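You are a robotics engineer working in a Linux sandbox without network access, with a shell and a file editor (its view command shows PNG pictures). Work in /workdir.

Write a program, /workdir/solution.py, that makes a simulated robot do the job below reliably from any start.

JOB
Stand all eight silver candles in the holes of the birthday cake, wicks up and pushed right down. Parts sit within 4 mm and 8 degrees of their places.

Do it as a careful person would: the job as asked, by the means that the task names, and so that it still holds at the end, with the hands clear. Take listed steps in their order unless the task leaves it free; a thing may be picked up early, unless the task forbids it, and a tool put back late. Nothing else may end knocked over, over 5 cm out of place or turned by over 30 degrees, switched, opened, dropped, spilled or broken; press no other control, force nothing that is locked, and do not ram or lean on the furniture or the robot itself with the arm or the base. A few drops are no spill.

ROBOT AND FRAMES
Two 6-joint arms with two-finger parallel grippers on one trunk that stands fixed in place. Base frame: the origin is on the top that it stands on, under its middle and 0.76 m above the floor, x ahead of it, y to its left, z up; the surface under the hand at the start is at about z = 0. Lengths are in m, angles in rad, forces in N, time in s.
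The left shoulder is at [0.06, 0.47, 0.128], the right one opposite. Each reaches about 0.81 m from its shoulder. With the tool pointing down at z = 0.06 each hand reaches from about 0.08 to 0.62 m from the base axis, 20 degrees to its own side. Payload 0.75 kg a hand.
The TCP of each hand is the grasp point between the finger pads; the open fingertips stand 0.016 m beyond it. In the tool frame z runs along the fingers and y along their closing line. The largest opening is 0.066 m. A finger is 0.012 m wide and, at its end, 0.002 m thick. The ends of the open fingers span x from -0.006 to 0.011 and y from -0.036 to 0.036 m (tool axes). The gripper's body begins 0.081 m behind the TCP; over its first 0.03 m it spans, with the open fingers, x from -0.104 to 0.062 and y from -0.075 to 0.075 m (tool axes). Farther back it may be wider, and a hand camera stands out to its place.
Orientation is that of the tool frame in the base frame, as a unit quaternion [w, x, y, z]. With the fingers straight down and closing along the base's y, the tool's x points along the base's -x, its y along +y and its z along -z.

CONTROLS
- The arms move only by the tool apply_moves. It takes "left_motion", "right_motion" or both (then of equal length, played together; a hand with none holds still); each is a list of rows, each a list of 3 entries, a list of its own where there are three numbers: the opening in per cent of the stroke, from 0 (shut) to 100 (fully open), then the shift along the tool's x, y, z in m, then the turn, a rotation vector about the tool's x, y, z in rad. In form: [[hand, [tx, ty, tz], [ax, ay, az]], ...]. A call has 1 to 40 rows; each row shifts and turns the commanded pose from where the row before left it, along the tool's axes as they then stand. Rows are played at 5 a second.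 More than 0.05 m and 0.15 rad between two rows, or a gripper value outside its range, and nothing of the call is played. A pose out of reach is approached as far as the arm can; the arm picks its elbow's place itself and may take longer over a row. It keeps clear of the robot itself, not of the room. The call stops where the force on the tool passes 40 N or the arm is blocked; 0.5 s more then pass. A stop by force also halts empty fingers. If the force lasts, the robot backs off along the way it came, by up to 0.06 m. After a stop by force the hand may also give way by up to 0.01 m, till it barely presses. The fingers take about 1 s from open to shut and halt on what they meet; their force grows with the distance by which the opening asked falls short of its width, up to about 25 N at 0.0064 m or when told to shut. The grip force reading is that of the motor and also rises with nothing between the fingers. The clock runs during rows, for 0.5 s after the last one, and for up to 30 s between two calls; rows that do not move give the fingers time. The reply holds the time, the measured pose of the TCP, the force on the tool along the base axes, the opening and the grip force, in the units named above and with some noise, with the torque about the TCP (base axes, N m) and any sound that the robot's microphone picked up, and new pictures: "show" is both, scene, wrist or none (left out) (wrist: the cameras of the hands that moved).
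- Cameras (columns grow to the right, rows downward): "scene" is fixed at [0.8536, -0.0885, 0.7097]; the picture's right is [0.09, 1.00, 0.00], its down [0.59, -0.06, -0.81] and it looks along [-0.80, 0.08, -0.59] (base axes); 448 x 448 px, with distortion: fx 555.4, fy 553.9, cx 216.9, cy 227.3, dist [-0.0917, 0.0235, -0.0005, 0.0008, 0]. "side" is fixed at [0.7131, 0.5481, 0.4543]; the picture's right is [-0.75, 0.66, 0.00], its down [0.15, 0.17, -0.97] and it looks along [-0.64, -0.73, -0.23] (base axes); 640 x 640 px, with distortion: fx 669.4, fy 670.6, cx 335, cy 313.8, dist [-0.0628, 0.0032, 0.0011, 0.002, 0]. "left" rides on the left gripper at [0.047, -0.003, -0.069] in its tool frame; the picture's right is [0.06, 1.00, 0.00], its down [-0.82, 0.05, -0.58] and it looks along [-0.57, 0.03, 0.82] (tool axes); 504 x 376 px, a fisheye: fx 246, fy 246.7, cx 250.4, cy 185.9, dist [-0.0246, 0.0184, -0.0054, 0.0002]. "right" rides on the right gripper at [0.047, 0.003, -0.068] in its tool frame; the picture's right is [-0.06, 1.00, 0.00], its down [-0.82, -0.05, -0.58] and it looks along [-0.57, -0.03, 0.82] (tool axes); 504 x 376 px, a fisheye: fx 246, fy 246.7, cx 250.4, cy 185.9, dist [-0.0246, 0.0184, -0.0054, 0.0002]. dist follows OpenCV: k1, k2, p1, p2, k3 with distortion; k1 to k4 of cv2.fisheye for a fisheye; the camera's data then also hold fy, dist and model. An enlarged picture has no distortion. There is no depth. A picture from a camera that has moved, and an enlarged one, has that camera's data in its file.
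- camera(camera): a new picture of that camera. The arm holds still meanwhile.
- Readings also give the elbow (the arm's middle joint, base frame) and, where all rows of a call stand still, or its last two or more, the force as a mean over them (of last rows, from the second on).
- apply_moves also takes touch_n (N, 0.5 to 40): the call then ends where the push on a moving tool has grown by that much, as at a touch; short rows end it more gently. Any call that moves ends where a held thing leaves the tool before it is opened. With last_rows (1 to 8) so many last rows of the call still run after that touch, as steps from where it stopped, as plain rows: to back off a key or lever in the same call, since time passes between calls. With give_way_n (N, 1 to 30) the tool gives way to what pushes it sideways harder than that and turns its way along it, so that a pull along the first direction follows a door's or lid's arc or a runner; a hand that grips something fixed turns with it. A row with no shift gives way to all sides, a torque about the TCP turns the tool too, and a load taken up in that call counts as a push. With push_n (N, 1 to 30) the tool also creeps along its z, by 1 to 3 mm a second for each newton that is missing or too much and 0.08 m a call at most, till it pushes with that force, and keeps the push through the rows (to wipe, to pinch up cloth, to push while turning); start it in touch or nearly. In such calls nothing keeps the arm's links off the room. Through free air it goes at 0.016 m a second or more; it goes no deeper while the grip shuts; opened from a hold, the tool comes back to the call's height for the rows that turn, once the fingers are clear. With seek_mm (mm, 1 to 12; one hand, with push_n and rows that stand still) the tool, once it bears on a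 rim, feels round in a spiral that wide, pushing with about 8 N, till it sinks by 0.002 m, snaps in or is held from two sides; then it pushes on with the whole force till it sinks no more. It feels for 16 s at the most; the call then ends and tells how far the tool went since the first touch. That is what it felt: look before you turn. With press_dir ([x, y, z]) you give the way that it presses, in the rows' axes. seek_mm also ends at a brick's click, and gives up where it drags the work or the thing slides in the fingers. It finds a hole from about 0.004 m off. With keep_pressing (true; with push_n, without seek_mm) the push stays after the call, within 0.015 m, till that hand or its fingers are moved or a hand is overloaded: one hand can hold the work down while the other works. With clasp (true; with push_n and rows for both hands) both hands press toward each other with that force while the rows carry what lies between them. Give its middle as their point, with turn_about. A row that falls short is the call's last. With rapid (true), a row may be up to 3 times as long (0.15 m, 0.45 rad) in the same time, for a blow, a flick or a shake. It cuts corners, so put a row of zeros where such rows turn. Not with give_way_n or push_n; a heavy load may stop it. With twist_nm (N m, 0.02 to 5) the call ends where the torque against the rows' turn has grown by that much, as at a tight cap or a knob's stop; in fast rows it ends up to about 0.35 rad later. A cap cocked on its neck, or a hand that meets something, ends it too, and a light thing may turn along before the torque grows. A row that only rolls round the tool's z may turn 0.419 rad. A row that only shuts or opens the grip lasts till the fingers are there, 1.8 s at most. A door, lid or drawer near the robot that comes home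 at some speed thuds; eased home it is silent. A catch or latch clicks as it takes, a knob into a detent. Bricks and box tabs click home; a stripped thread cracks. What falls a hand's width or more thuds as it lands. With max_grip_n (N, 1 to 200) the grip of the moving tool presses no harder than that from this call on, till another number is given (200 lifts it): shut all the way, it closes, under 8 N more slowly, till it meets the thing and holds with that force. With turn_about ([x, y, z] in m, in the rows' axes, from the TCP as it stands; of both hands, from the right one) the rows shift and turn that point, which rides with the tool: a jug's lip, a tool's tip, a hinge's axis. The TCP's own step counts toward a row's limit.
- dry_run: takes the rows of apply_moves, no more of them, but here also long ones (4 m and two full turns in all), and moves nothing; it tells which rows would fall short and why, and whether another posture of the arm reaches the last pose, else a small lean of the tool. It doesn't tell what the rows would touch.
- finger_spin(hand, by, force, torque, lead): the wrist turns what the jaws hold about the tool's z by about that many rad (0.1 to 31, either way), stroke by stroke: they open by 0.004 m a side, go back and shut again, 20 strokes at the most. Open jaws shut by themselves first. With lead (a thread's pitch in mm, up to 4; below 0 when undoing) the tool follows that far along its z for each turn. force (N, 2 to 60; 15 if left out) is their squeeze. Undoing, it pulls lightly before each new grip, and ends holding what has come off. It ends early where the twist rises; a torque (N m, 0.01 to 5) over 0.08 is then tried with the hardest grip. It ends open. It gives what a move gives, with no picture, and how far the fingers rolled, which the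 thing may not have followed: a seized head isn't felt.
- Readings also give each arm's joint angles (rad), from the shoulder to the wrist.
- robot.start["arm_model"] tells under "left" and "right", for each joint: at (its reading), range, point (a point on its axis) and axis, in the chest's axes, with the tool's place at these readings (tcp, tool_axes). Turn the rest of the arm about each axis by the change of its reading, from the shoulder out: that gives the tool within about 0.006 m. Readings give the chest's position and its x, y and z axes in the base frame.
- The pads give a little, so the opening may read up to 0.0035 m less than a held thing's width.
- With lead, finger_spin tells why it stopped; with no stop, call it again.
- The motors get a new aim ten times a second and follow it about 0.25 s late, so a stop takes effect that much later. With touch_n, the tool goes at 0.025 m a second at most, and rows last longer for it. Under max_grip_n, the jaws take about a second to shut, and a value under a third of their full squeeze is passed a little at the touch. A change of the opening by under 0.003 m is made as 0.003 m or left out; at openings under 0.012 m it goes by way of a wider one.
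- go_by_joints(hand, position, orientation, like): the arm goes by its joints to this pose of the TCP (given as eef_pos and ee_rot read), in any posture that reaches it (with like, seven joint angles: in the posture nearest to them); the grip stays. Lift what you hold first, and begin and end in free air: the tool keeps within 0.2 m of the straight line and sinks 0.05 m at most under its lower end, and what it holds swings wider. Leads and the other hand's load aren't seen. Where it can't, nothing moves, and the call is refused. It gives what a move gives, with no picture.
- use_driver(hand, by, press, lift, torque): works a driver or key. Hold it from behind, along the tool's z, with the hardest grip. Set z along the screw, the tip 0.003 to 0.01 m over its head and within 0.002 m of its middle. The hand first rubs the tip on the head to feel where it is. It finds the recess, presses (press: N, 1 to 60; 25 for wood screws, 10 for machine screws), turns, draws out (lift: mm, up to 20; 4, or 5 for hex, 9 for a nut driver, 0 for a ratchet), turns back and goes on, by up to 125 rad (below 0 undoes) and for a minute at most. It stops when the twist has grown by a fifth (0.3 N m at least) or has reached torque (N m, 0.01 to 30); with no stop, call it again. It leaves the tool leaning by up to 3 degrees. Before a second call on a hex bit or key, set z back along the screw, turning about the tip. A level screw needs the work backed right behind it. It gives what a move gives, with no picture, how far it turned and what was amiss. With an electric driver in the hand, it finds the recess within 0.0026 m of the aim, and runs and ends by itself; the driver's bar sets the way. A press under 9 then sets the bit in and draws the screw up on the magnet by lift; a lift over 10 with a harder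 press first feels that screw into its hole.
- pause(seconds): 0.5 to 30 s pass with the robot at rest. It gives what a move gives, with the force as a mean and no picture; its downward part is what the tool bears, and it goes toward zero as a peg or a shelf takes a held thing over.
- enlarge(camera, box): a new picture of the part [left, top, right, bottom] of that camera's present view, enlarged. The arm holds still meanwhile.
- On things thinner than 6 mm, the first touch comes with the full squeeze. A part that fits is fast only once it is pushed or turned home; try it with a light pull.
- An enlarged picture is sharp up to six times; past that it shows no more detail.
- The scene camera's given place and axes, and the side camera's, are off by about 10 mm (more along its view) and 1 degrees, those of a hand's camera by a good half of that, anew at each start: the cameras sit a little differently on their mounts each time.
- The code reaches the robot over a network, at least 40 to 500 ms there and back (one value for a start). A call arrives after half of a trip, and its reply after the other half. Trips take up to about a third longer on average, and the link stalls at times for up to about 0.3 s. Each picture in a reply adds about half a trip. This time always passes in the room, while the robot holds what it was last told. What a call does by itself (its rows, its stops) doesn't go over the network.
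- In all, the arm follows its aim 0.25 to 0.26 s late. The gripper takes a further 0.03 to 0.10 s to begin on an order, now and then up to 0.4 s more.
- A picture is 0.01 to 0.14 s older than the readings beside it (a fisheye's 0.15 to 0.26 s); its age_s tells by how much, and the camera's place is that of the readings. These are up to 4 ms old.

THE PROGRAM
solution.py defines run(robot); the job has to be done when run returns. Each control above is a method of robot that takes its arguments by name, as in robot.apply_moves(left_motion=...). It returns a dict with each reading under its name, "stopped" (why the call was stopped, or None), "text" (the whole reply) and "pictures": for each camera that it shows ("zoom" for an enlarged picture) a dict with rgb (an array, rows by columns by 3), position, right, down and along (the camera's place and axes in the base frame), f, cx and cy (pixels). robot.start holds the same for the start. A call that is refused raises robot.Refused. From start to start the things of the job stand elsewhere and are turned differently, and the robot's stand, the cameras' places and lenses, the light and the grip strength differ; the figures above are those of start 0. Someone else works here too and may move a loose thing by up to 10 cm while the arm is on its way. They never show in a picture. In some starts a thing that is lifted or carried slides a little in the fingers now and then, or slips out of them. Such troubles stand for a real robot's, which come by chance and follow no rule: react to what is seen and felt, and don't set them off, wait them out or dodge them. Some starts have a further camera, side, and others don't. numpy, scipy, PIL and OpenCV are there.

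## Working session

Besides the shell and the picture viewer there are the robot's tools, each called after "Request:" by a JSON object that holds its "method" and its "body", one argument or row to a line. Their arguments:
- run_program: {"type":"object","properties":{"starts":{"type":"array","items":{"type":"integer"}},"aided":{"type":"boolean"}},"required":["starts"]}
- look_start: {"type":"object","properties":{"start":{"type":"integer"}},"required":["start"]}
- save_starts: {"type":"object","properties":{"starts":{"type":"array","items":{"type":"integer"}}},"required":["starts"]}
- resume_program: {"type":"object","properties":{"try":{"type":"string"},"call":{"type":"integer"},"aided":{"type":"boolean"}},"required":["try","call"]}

Start 0 reads:
time: 0.0
left_eef_pos: [0.2632, 0.1184, 0.3501]
left_ee_rot: [-0.004, 0.003, 1.0, 0.006]
left_ft_force: [0.9, -0.6, 1.4]
left_moment: [-0.01, 0.0, -0.02]
left_grip_width: 0.066
left_grip_force: 0.1
left_joint angles: [1.045, 0.33, 0.0, 0.689, 0.002, 2.138, 1.042]
left_elbow: [0.137, 0.3371, 0.3928]
right_eef_pos: [0.3051, -0.1785, 0.3505]
right_ee_rot: [-0.004, -0.002, 1.0, -0.005]
right_ft_force: [0.2, 0.3, 0.2]
right_moment: [-0.02, -0.03, 0.01]
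right_grip_width: 0.066
right_grip_force: 0.0
right_joint angles: [0.871, 0.202, 0.0, 0.883, 0.0, 2.07, 0.867]
right_elbow: [0.136, -0.3789, 0.4101]
chest position: [-0.0, 0.0001, 0.1279]
chest axes: [[1.0, -0.0004, 0.0], [0.0004, 1.0, 0.0], [0.0, 0.0, 1.0]]
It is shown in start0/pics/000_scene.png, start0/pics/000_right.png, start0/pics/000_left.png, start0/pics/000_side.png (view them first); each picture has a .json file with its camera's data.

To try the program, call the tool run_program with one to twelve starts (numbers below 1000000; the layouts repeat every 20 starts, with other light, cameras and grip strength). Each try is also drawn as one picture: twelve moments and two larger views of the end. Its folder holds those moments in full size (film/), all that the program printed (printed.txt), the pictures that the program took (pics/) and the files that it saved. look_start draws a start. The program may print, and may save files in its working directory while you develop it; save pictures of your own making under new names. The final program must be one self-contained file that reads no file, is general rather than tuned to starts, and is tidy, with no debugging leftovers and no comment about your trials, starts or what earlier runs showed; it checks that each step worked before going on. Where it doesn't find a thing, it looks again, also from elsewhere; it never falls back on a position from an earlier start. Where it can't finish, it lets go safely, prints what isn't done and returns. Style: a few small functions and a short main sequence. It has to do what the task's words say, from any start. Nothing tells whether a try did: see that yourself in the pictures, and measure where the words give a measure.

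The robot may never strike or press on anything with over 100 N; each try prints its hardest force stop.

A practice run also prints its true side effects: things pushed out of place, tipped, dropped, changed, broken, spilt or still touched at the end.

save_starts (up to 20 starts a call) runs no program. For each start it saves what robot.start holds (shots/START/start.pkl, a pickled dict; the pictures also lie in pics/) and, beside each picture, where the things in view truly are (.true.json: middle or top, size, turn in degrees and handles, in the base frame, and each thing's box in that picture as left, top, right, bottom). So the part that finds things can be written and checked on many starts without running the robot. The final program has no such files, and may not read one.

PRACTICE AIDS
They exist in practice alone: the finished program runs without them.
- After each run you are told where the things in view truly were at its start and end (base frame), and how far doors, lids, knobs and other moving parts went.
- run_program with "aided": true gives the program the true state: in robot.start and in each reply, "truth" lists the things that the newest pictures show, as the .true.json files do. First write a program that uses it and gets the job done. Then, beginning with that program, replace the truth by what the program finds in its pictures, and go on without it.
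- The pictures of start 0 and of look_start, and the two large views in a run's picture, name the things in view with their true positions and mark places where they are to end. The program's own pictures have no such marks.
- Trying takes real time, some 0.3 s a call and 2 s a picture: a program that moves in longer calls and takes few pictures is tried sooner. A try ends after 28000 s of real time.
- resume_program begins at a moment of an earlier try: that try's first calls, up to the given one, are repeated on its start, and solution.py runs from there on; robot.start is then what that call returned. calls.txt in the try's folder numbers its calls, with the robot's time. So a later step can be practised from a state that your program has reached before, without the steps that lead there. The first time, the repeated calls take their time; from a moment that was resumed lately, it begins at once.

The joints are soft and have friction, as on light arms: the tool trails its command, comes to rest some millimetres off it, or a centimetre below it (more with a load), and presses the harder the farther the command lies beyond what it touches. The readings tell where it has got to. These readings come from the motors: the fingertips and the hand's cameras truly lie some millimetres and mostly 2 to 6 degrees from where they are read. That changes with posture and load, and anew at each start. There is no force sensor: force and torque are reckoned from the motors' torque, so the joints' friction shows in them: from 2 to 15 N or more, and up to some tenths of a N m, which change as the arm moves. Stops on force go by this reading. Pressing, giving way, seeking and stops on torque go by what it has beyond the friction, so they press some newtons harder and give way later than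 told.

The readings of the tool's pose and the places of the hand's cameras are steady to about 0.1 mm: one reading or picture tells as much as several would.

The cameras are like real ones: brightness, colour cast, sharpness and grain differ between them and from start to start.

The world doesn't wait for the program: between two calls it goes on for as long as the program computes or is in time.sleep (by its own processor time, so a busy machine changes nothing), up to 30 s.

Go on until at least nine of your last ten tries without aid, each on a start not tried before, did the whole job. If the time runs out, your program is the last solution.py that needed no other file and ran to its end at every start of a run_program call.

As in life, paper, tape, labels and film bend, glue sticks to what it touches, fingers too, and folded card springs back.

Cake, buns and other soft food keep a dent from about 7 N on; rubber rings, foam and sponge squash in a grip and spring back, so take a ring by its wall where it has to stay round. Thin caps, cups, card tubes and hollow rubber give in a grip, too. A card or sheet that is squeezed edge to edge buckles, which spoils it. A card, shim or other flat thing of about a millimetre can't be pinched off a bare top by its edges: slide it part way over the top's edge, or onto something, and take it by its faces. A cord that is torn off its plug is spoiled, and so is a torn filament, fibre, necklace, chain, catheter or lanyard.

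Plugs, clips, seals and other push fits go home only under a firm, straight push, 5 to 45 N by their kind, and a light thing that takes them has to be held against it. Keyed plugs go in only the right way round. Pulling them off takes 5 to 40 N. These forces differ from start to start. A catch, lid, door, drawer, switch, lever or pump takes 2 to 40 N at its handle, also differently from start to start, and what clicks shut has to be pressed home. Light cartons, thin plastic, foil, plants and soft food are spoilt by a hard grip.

```bash
cd /workdir; ls -laR . | head -60; nproc; free -g; python3 -c "import cv2, numpy, scipy, sys; print(cv2.__version__, numpy.__version__, scipy.__version__, sys.version)"
```

```text
.:
total 16
drwxr-xr-x  4 agent agent 4096 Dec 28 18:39 .
drwxr-xr-x 22 root  root  4096 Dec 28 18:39 ..
drwxr-xr-x  2 agent agent 4096 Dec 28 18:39 pics
drwxr-xr-x  3 agent agent 4096 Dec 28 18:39 start0

./pics:
total 8
drwxr-xr-x 2 agent agent 4096 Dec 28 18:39 .
drwxr-xr-x 4 agent agent 4096 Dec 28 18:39 ..

./start0:
total 12
drwxr-xr-x 3 agent agent 4096 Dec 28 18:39 .
drwxr-xr-x 4 agent agent 4096 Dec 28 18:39 ..
drwxr-xr-x 2 agent agent 4096 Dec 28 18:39 pics

./start0/pics:
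total 1572
drwxr-xr-x 2 agent agent   4096 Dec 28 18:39 .
drwxr-xr-x 3 agent agent   4096 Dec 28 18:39 ..
-rw-r--r-- 1 agent agent    273 Jan  1  1970 000_left.json
-rw-r--r-- 1 agent agent 301869 Jan  1  1970 000_left.png
-rw-r--r-- 1 agent agent    277 Jan  1  1970 000_right.json
-rw-r--r-- 1 agent agent 335630 Jan  1  1970 000_right.png
-rw-r--r-- 1 agent agent    276 Jan  1  1970 000_scene.json
-rw-r--r-- 1 agent agent 316772 Jan  1  1970 000_scene.png
-rw-r--r-- 1 agent agent    274 Jan  1  1970 000_side.json
-rw-r--r-- 1 agent agent 626147 Jan  1  1970 000_side.png
2
               total        used        free      shared  buff/cache   available
Mem:               3           0           3           0           0           3
Swap:              0           0           0
4.12.0 2.3.5 1.16.1 3.13.15 (main, Aug  5 2026, 12:25:43) [GCC 15.3.0]
```

View /workdir/start0/pics/000_scene.png

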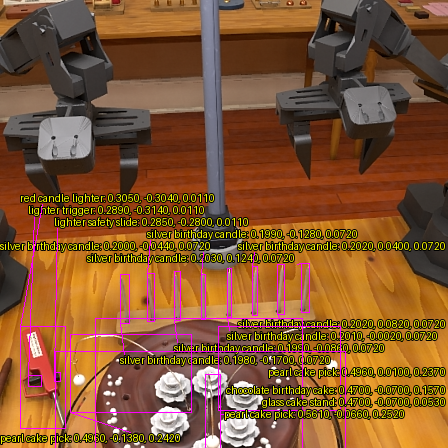

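View /workdir/start0/pics/000_right.png

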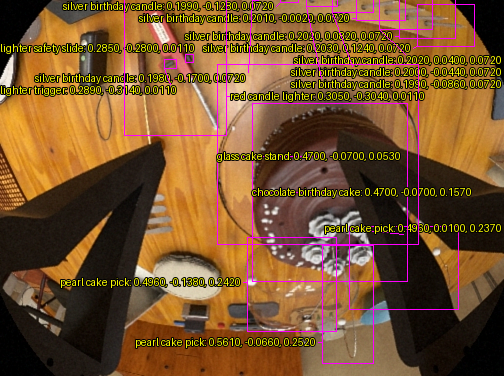

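View /workdir/start0/pics/000_left.png

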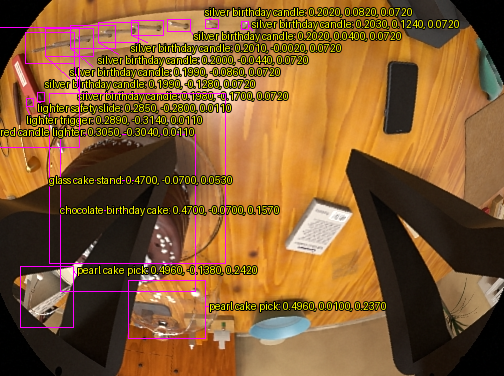

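View /workdir/start0/pics/000_side.png

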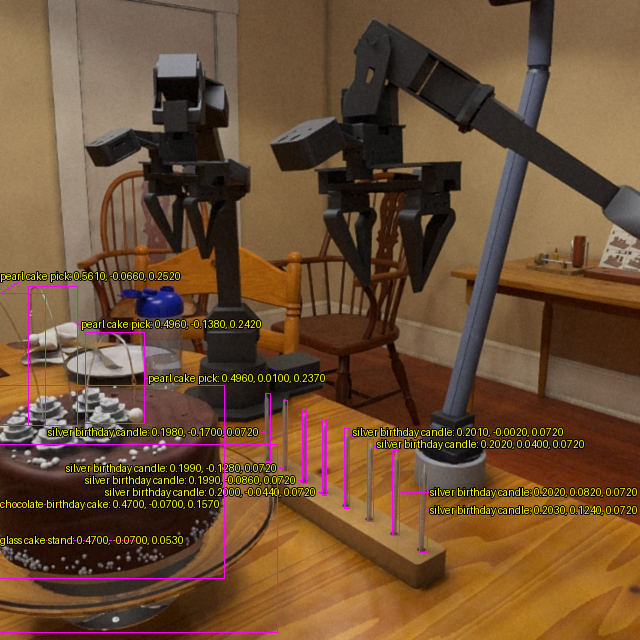

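Request:
{"method": "save_starts", "body": {
  "starts": [0,1,2,3,4,5,6,7,8,9,10,11,12,13,14,15,16,17,18,19]
}}

```text
shots/0: start.pkl, pics/000_scene.true.json, pics/000_right.true.json, pics/000_left.true.json, pics/000_side.true.json
shots/1: start.pkl, pics/000_scene.true.json, pics/000_right.true.json, pics/000_left.true.json, pics/000_side.true.json
shots/2: start.pkl, pics/000_scene.true.json, pics/000_right.true.json, pics/000_left.true.json, pics/000_side.true.json
shots/3: start.pkl, pics/000_scene.true.json, pics/000_right.true.json, pics/000_left.true.json, pics/000_side.true.json
shots/4: start.pkl, pics/000_scene.true.json, pics/000_right.true.json, pics/000_left.true.json, pics/000_side.true.json
shots/5: start.pkl, pics/000_scene.true.json, pics/000_right.true.json, pics/000_left.true.json, pics/000_side.true.json
shots/6: start.pkl, pics/000_scene.true.json, pics/000_right.true.json, pics/000_left.true.json, pics/000_side.true.json
shots/7: start.pkl, pics/000_scene.true.json, pics/000_right.true.json, pics/000_left.true.json, pics/000_side.true.json
shots/8: start.pkl, pics/000_scene.true.json, pics/000_right.true.json, pics/000_left.true.json, pics/000_side.true.json
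shots/9: start.pkl, pics/000_scene.true.json, pics/000_right.true.json, pics/000_left.true.json, pics/000_side.true.json
shots/10: start.pkl, pics/000_scene.true.json, pics/000_right.true.json, pics/000_left.true.json, pics/000_side.true.json
shots/11: start.pkl, pics/000_scene.true.json, pics/000_right.true.json, pics/000_left.true.json, pics/000_side.true.json
shots/12: start.pkl, pics/000_scene.true.json, pics/000_right.true.json, pics/000_left.true.json, pics/000_side.true.json
shots/13: start.pkl, pics/000_scene.true.json, pics/000_right.true.json, pics/000_left.true.json, pics/000_side.true.json
shots/14: start.pkl, pics/000_scene.true.json, pics/000_right.true.json, pics/000_left.true.json, pics/000_side.true.json
shots/15: start.pkl, pics/000_scene.true.json, pics/000_right.true.json, pics/000_left.true.json, pics/000_side.true.json
shots/16: start.pkl, pics/000_scene.true.json, pics/000_right.true.json, pics/000_left.true.json, pics/000_side.true.json
shots/17: start.pkl, pics/000_scene.true.json, pics/000_right.true.json, pics/000_left.true.json, pics/000_side.true.json
shots/18: start.pkl, pics/000_scene.true.json, pics/000_right.true.json, pics/000_left.true.json, pics/000_side.true.json
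shots/19: start.pkl, pics/000_scene.true.json, pics/000_right.true.json, pics/000_left.true.json, pics/000_side.true.json
```

```bash
cd /workdir; cat start0/pics/*.json; ls -R shots | head -40
```

```text
{"position": [0.2178, 0.1157, 0.4183], "right": [-0.0534, 0.9985, 0.0118], "down": [0.8229, 0.0373, 0.5671], "along": [0.5657, 0.04, -0.8236], "f": 246.0, "cx": 250.4, "cy": 185.9, "fy": 246.7, "dist": [-0.0246, 0.0184, -0.0054, 0.0002], "model": "fisheye", "age_s": 0.174}{"position": [0.2595, -0.1754, 0.419], "right": [0.0572, 0.9983, -0.0114], "down": [0.8227, -0.0408, 0.5671], "along": [0.5657, -0.0418, -0.8236], "f": 246.0, "cx": 250.4, "cy": 185.9, "fy": 246.7, "dist": [-0.0246, 0.0184, -0.0054, 0.0002], "model": "fisheye", "age_s": 0.173}{"position": [0.8536, -0.0885, 0.7097], "right": [0.0949, 0.9955, 0.0], "down": [0.5886, -0.0561, -0.8065], "along": [-0.8028, 0.0765, -0.5913], "f": 555.4, "cx": 216.9, "cy": 227.3, "fy": 553.9, "dist": [-0.0917, 0.0235, -0.0005, 0.0008, 0], "model": "radial", "age_s": 0.11}{"position": [0.7131, 0.5481, 0.4543], "right": [-0.7518, 0.6594, 0.0], "down": [0.1506, 0.1717, -0.9736], "along": [-0.642, -0.7319, -0.2284], "f": 669.4, "cx": 335.0, "cy": 313.8, "fy": 670.6, "dist": [-0.0628, 0.0032, 0.0011, 0.002, 0], "model": "radial", "age_s": 0.072}shots:
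0
1
10
11
12
13
14
15
16
17
18
19
2
3
4
5
6
7
8
9

shots/0:
pics
start.pkl

shots/0/pics:
000_left.json
000_left.png
000_left.true.json
000_right.json
000_right.png
000_right.true.json
000_scene.json
000_scene.png
000_scene.true.json
000_side.json
000_side.png
000_side.true.json
```

```bash
cd /workdir; cat shots/0/pics/000_scene.true.json; echo; python3 -c "
import pickle
s=pickle.load(open('shots/0/start.pkl','rb'))
for k,v in s.items():
    if k=='pictures':
        for c,p in v.items(): print(c,{a:(b if a!='rgb' else b.shape) for a,b in p.items()})
    else: print(k,repr(v))
"
```

```text
{"time_s": 0.0, "things": [{"name": "silver birthday candle", "centre": [0.203, 0.124, 0.072], "size": [0.006, 0.006, 0.127], "yaw": 179.0, "tilt": 0, "foot_top_z": [0.008, 0.135], "box": [301, 263, 309, 312]}, {"name": "silver birthday candle", "centre": [0.202, 0.082, 0.072], "size": [0.006, 0.006, 0.127], "yaw": 179.0, "tilt": 0, "foot_top_z": [0.008, 0.135], "box": [277, 264, 284, 314]}, {"name": "silver birthday candle", "centre": [0.202, 0.04, 0.072], "size": [0.006, 0.006, 0.127], "yaw": 179.0, "tilt": 0, "foot_top_z": [0.008, 0.135], "box": [252, 266, 257, 315]}, {"name": "silver birthday candle", "centre": [0.201, -0.002, 0.072], "size": [0.006, 0.006, 0.127], "yaw": 179.0, "tilt": 0, "foot_top_z": [0.008, 0.135], "box": [227, 268, 231, 317]}, {"name": "silver birthday candle", "centre": [0.2, -0.044, 0.072], "size": [0.006, 0.006, 0.127], "yaw": 179.0, "tilt": 0, "foot_top_z": [0.008, 0.135], "box": [201, 274, 205, 319]}, {"name": "silver birthday candle", "centre": [0.199, -0.086, 0.072], "size": [0.006, 0.006, 0.127], "yaw": 179.0, "tilt": 0, "foot_top_z": [0.008, 0.135], "box": [174, 271, 180, 320]}, {"name": "silver birthday candle", "centre": [0.199, -0.128, 0.072],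 "size": [0.006, 0.006, 0.127], "yaw": 179.0, "tilt": 0, "foot_top_z": [0.008, 0.135], "box": [147, 273, 154, 321]}, {"name": "silver birthday candle", "centre": [0.198, -0.17, 0.072], "size": [0.006, 0.006, 0.127], "yaw": 179.0, "tilt": 0, "foot_top_z": [0.008, 0.135], "box": [120, 274, 129, 323]}, {"name": "pearl cake pick", "centre": [0.496, -0.138, 0.242], "size": [0.113, 0.012, 0.155], "yaw": -90.0, "tilt": 1, "foot_top_z": [0.163, 0.32], "box": [70, 334, 191, 412]}, {"name": "pearl cake pick", "centre": [0.496, 0.01, 0.237], "size": [0.123, 0.012, 0.145], "yaw": 90.0, "tilt": 1, "foot_top_z": [0.163, 0.31], "box": [218, 326, 340, 410]}, {"name": "chocolate birthday cake", "centre": [0.47, -0.07, 0.157], "size": [0.228, 0.228, 0.123], "yaw": 0.0, "tilt": 0, "foot_top_z": [0.095, 0.218], "box": [95, 318, 302, 463]}, {"name": "pearl cake pick", "centre": [0.561, -0.066, 0.252], "size": [0.068, 0.012, 0.175], "yaw": 0.0, "tilt": 1, "foot_top_z": [0.164, 0.34], "box": [205, 374, 220, 450]}, {"name": "glass cake stand", "centre": [0.47, -0.07, 0.053], "size": [0.342, 0.337, 0.105], "yaw": 180.0, "tilt": 0, "foot_top_z": [0.0, 0.105], "box": [55, 351, 345, 462]}, {"name": "lighter safety slide", "centre": [0.285, -0.28, 0.011], "handles": [[0.284, -0.278, 0.011]], "moves": "slides", "axis": [0.94, 0.34, 0.0], "now": -0.0, "shut_open": [0.0, 0.008], "box": [54, 372, 60, 381]}, {"name": "lighter trigger", "centre": [0.289, -0.314, 0.011], "handles": [[0.293, -0.312, 0.011]], "moves": "slides", "axis": [-0.94, -0.34, 0.0], "now": -0.0, "shut_open": [0.0, 0.007], "box": [28, 375, 41, 386]}, {"name": "red candle lighter", "centre": [0.305, -0.304, 0.011], "size": [0.246, 0.051, 0.021], "yaw": 20.0, "tilt": 0, "foot_top_z": [0.0, 0.021], "box": [20, 326, 65, 428]}]}
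stopped None
text 'time: 0.0\nleft_eef_pos: [0.2632, 0.1184, 0.3501]\nleft_ee_rot: [-0.004, 0.003, 1.0, 0.006]\nleft_ft_force: [0.9, -0.6, 1.4]\nleft_moment: [-0.01, 0.0, -0.02]\nleft_grip_width: 0.066\nleft_grip_force: 0.1\nleft_joint angles: [1.045, 0.33, 0.0, 0.689, 0.002, 2.138, 1.042]\nleft_elbow: [0.137, 0.3371, 0.3928]\nright_eef_pos: [0.3051, -0.1785, 0.3505]\nright_ee_rot: [-0.004, -0.002, 1.0, -0.005]\nright_ft_force: [0.2, 0.3, 0.2]\nright_moment: [-0.02, -0.03, 0.01]\nright_grip_width: 0.066\nright_grip_force: 0.0\nright_joint angles: [0.871, 0.202, 0.0, 0.883, 0.0, 2.07, 0.867]\nright_elbow: [0.136, -0.3789, 0.4101]\nchest position: [-0.0, 0.0001, 0.1279]\nchest axes: [[1.0, -0.0004, 0.0], [0.0004, 1.0, 0.0], [0.0, 0.0, 1.0]]'
time 0.0
left_eef_pos [0.2632, 0.1184, 0.3501]
left_ee_rot [-0.004, 0.003, 1.0, 0.006]
left_ft_force [0.9, -0.6, 1.4]
left_moment [-0.01, 0.0, -0.02]
left_grip_width 0.066
left_grip_force 0.1
left_joint angles [1.045, 0.33, 0.0, 0.689, 0.002, 2.138, 1.042]
left_elbow [0.137, 0.3371, 0.3928]
right_eef_pos [0.3051, -0.1785, 0.3505]
right_ee_rot [-0.004, -0.002, 1.0, -0.005]
right_ft_force [0.2, 0.3, 0.2]
right_moment [-0.02, -0.03, 0.01]
right_grip_width 0.066
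right_grip_force 0.0
right_joint angles [0.871, 0.202, 0.0, 0.883, 0.0, 2.07, 0.867]
right_elbow [0.136, -0.3789, 0.4101]
chest position [-0.0, 0.0001, 0.1279]
chest axes [[1.0, -0.0004, 0.0], [0.0004, 1.0, 0.0], [0.0, 0.0, 1.0]]
scene {'position': array([ 0.8536, -0.0885,  0.7097]), 'right': array([0.0949, 0.9955, 0.    ]), 'down': array([ 0.5886, -0.0561, -0.8065]), 'along': array([-0.8028,  0.0765, -0.5913]), 'f': 555.4, 'cx': 216.9, 'cy': 227.3, 'fy': 553.9, 'dist': array([-0.0917,  0.0235, -0.0005,  0.0008,  0.    ]), 'model': 'radial', 'age_s': 0.11, 'rgb': (448, 448, 3)}
right {'position': array([ 0.2595, -0.1754,  0.419 ]), 'right': array([ 0.0572,  0.9983, -0.0114]), 'down': array([ 0.8227, -0.0408,  0.5671]), 'along': array([ 0.5657, -0.0418, -0.8236]), 'f': 246.0, 'cx': 250.4, 'cy': 185.9, 'fy': 246.7, 'dist': array([-0.0246,  0.0184, -0.0054,  0.0002]), 'model': 'fisheye', 'age_s': 0.173, 'rgb': (376, 504, 3)}
left {'position': array([0.2178, 0.1157, 0.4183]), 'right': array([-0.0534,  0.9985,  0.0118]), 'down': array([0.8229, 0.0373, 0.5671]), 'along': array([ 0.5657,  0.04  , -0.8236]), 'f': 246.0, 'cx': 250.4, 'cy': 185.9, 'fy': 246.7, 'dist': array([-0.0246,  0.0184, -0.0054,  0.0002]), 'model': 'fisheye', 'age_s': 0.174, 'rgb': (376, 504, 3)}
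side {'position': array([0.7131, 0.5481, 0.4543]), 'right': array([-0.7518,  0.6594,  0.    ]), 'down': array([ 0.1506,  0.1717, -0.9736]), 'along': array([-0.642 , -0.7319, -0.2284]), 'f': 669.4, 'cx': 335.0, 'cy': 313.8, 'fy': 670.6, 'dist': array([-0.0628,  0.0032,  0.0011,  0.002 ,  0.    ]), 'model': 'radial', 'age_s': 0.072, 'rgb': (640, 640, 3)}
arm_model {'left': {'at': [1.0458, 0.32917, 0.0, 0.68993, 0.00262, 2.13733, 1.04109], 'range': [[-3.05433, 3.05433], [-1.81514, 1.22173], [0.0, 0.0], [0.03491, 3.10669], [-3.05433, 3.05433], [-1.8326, 2.19911], [-3.05433, 3.05433]], 'point': [[0.06, 0.47, -0.048], [0.06, 0.47, 0.0], [0.06, 0.47, 0.0], [0.1369, 0.3373, 0.2647], [0.2222, 0.19, 0.3695], [0.2649, 0.1163, 0.4219], [0.2639, 0.1175, 0.3172]], 'axis': [[0.0, 0.0, -1.0], [0.8653, 0.5013, 0.0], [0.0, 0.0, 0.0], [0.8653, 0.5013, 0.0], [-0.4269, 0.7369, -0.5242], [0.866, 0.5001, -0.0022], [0.0092, -0.0117, 0.9999]], 'slides': [False, False, False, False, False, False, False], 'tcp': [0.2631, 0.1186, 0.2222], 'tool_axes': [[-1.0, 0.0051, 0.0085], [0.0052, 0.9999, 0.0116], [-0.0085, 0.0117, -0.9999]]}, 'right': {'at': [0.87144, 0.20159, 0.0, 0.88349, 0.00035, 2.07031, 0.86725], 'range': [[-3.05433, 3.05433], [-1.81514, 1.22173], [0.0, 0.0], [0.03491, 3.10669], [-3.05433, 3.05433], [-1.8326, 2.19911], [-3.05433, 3.05433]], 'point': [[0.06, -0.47, -0.048], [0.06, -0.47, 0.0], [0.06, -0.47, 0.0], [0.1362, -0.3794, 0.282], [0.2501, -0.244, 0.3754], [0.307, -0.1764, 0.4221], [0.306, -0.1774, 0.3174]], 'axis': [[0.0, 0.0, 1.0], [-0.7653, 0.6437, 0.0], [0.0, 0.0, 0.0], [-0.7653, 0.6437, 0.0], [0.5692, 0.6768, 0.4669], [-0.7654, 0.6436, 0.0003], [-0.009, -0.0104, -0.9999]], 'slides': [False, False, False, False, False, False, False], 'tcp': [0.3053, -0.1784, 0.2224], 'tool_axes':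 [[-1.0, -0.0036, 0.0083], [-0.0037, 0.9999, -0.0103], [-0.0083, -0.0104, -0.9999]]}}
```

```bash
cd /workdir; mkdir -p viz; python3 -c "
import cv2, numpy as np
for cam in ['scene','side','left','right']:
    ims=[cv2.imread(f'shots/{i}/pics/000_{cam}.png') for i in range(20)]
    print(cam,[im.shape if im is not None else None for im in ims])
    ims=[cv2.resize(im,(400,int(400*im.shape[0]/im.shape[1]))) for im in ims]
    for i,im in enumerate(ims): cv2.putText(im,str(i),(5,25),0,0.8,(0,255,0),2)
    cv2.imwrite(f'viz/all_{cam}.png',np.vstack([np.hstack(ims[r*5:r*5+5]) for r in range(4)]))
"
```

```text
scene [(448, 448, 3), (448, 448, 3), (448, 448, 3), (448, 448, 3), (448, 448, 3), (448, 448, 3), (448, 448, 3), (448, 448, 3), (448, 448, 3), (448, 448, 3), (448, 448, 3), (448, 448, 3), (448, 448, 3), (448, 448, 3), (448, 448, 3), (448, 448, 3), (448, 448, 3), (448, 448, 3), (448, 448, 3), (448, 448, 3)]
side [(640, 640, 3), (640, 640, 3), (640, 640, 3), (640, 640, 3), (640, 640, 3), (640, 640, 3), (640, 640, 3), (640, 640, 3), (640, 640, 3), (640, 640, 3), (640, 640, 3), (640, 640, 3), (640, 640, 3), (640, 640, 3), (640, 640, 3), (640, 640, 3), (640, 640, 3), (640, 640, 3), (640, 640, 3), (640, 640, 3)]
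left [(376, 504, 3), (376, 504, 3), (376, 504, 3), (376, 504, 3), (376, 504, 3), (376, 504, 3), (376, 504, 3), (376, 504, 3), (376, 504, 3), (376, 504, 3), (376, 504, 3), (376, 504, 3), (376, 504, 3), (376, 504, 3), (376, 504, 3), (376, 504, 3), (376, 504, 3), (376, 504, 3), (376, 504, 3), (376, 504, 3)]
right [(376, 504, 3), (376, 504, 3), (376, 504, 3), (376, 504, 3), (376, 504, 3), (376, 504, 3), (376, 504, 3), (376, 504, 3), (376, 504, 3), (376, 504, 3), (376, 504, 3), (376, 504, 3), (376, 504, 3), (376, 504, 3), (376, 504, 3), (376, 504, 3), (376, 504, 3), (376, 504, 3), (376, 504, 3), (376, 504, 3)]
```

View /workdir/viz/all_scene.png

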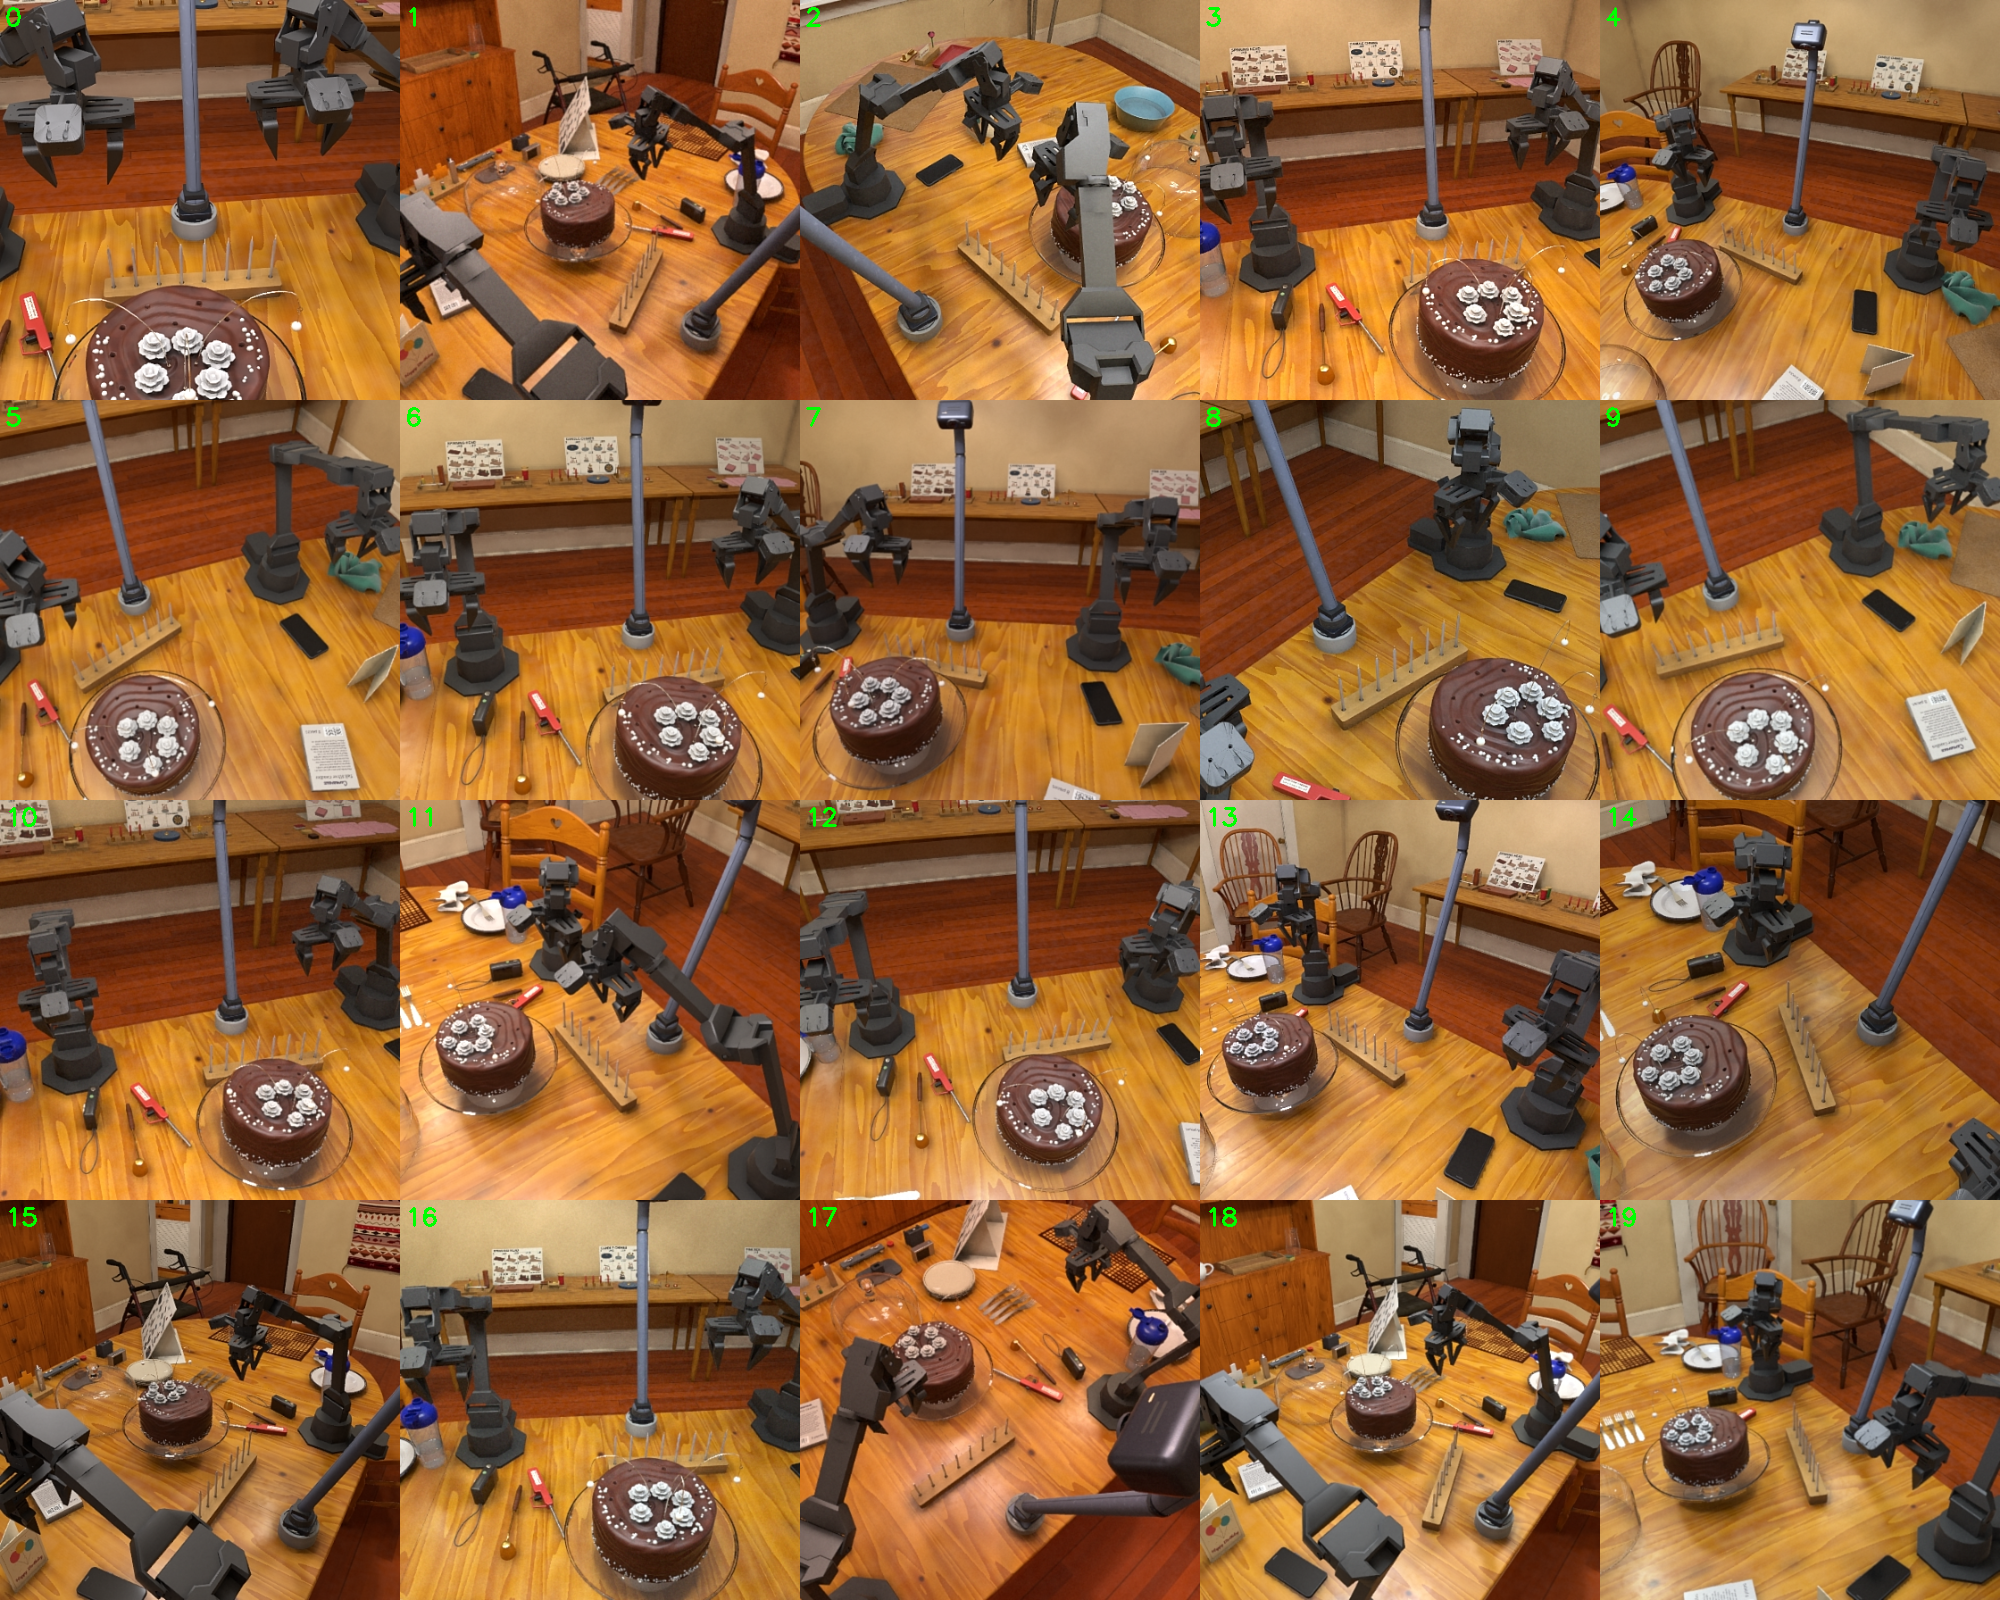

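View /workdir/viz/all_side.png

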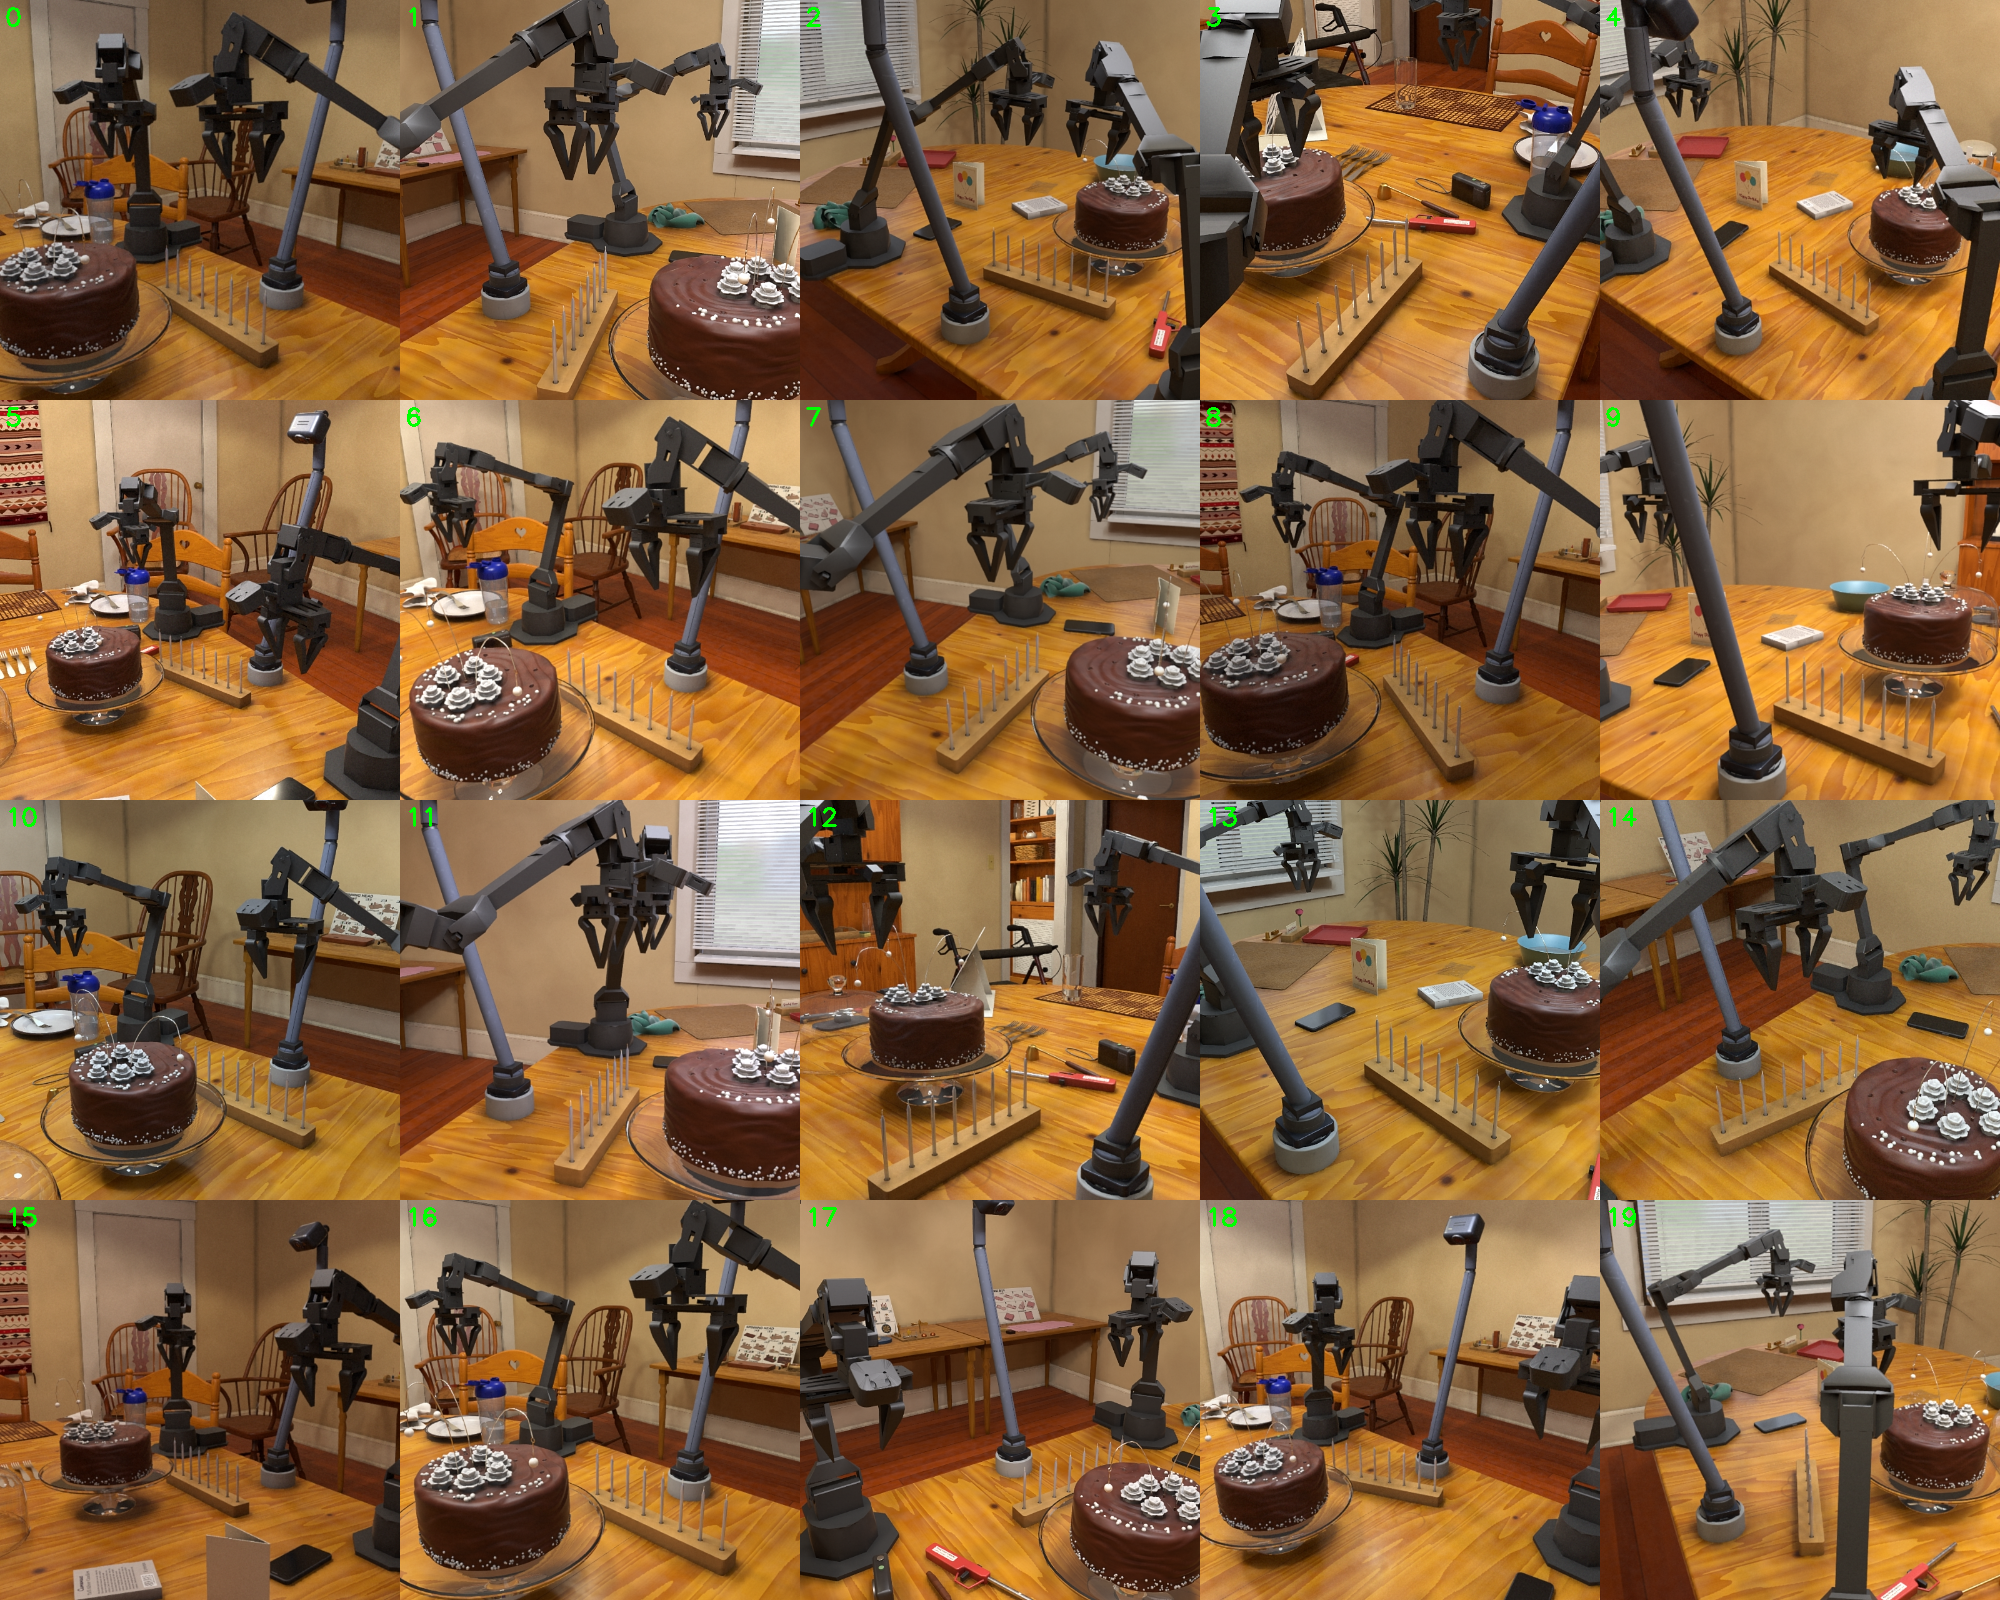

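```bash
cd /workdir; python3 -c "
import json,pickle,numpy as np
for i in range(20):
    T={}
    cs=[];pk=[]
    allt=[]
    for cam in ['scene','side','left','right']:
        for t in json.load(open(f'shots/{i}/pics/000_{cam}.true.json'))['things']:
            key=(t['name'],tuple(t['centre']))
            T[key]=t
    s=pickle.load(open(f'shots/{i}/start.pkl','rb'))
    cs=sorted([t['centre'] for t in T.values() if 'birthday candle' in t['name']],key=lambda c:c[1])
    cake=[t for t in T.values() if 'chocolate' in t['name']][0]
    li=[t for t in T.values() if 'red candle' in t['name'] or 'candle lighter' in t['name']]
    print(i,'cake',cake['centre'],cake['size'],cake['yaw'],'n',len(cs),cs[0],cs[-1],'li',li[0]['centre'] if li else None,'L',s['left_eef_pos'],'R',s['right_eef_pos'],s['chest position'])
    print('    ',[(t['centre'],t['yaw'],t['foot_top_z']) for t in T.values() if 'pick' in t['name']], set(t['name'] for t in T.values())-{'silver birthday candle','pearl cake pick','chocolate birthday cake','glass cake stand','lighter trigger','lighter safety slide','red candle lighter'})
"
```

```text
0 cake [0.47, -0.07, 0.157] [0.228, 0.228, 0.123] 0.0 n 8 [0.198, -0.17, 0.072] [0.203, 0.124, 0.072] li [0.305, -0.304, 0.011] L [0.2632, 0.1184, 0.3501] R [0.3051, -0.1785, 0.3505] [-0.0, 0.0001, 0.1279]
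     [([0.496, -0.138, 0.242], -90.0, [0.163, 0.32]), ([0.496, 0.01, 0.237], 90.0, [0.163, 0.31]), ([0.561, -0.066, 0.252], 0.0, [0.164, 0.34])] set()
1 cake [0.47, -0.07, 0.157] [0.228, 0.228, 0.123] 0.0 n 8 [0.246, -0.178, 0.072] [0.179, 0.108, 0.072] li None L [0.3009, 0.4695, 0.3445] R [0.2619, -0.1215, 0.3497] [-0.0, -0.0, 0.128]
     [([0.496, -0.138, 0.242], -90.0, [0.163, 0.32]), ([0.496, 0.01, 0.237], 90.0, [0.163, 0.31]), ([0.561, -0.066, 0.252], 0.0, [0.164, 0.34])] {'black mobile phone', 'wooden candle block', 'phone side button', 'greeting card'}
2 cake [0.47, -0.07, 0.157] [0.228, 0.228, 0.123] 0.0 n 8 [0.251, -0.175, 0.072] [0.201, 0.115, 0.072] li [0.305, -0.304, 0.011] L [0.2688, 0.1071, 0.3498] R [0.2644, -0.1158, 0.3498] [-0.0002, 0.0001, 0.128]
     [([0.496, -0.138, 0.242], -90.0, [0.163, 0.32]), ([0.496, 0.01, 0.237], 90.0, [0.163, 0.31]), ([0.561, -0.066, 0.252], 0.0, [0.164, 0.34])] {'wooden candle block'}Traceback (most recent call last):
  File "<string>", line 13, in <module>
    cake=[t for t in T.values() if 'chocolate' in t['name']][0]
         ~~~~~~~~~~~~~~~~~~~~~~~~~~~~~~~~~~~~~~~~~~~~~~~~~~~^^^
IndexError: list index out of range
```

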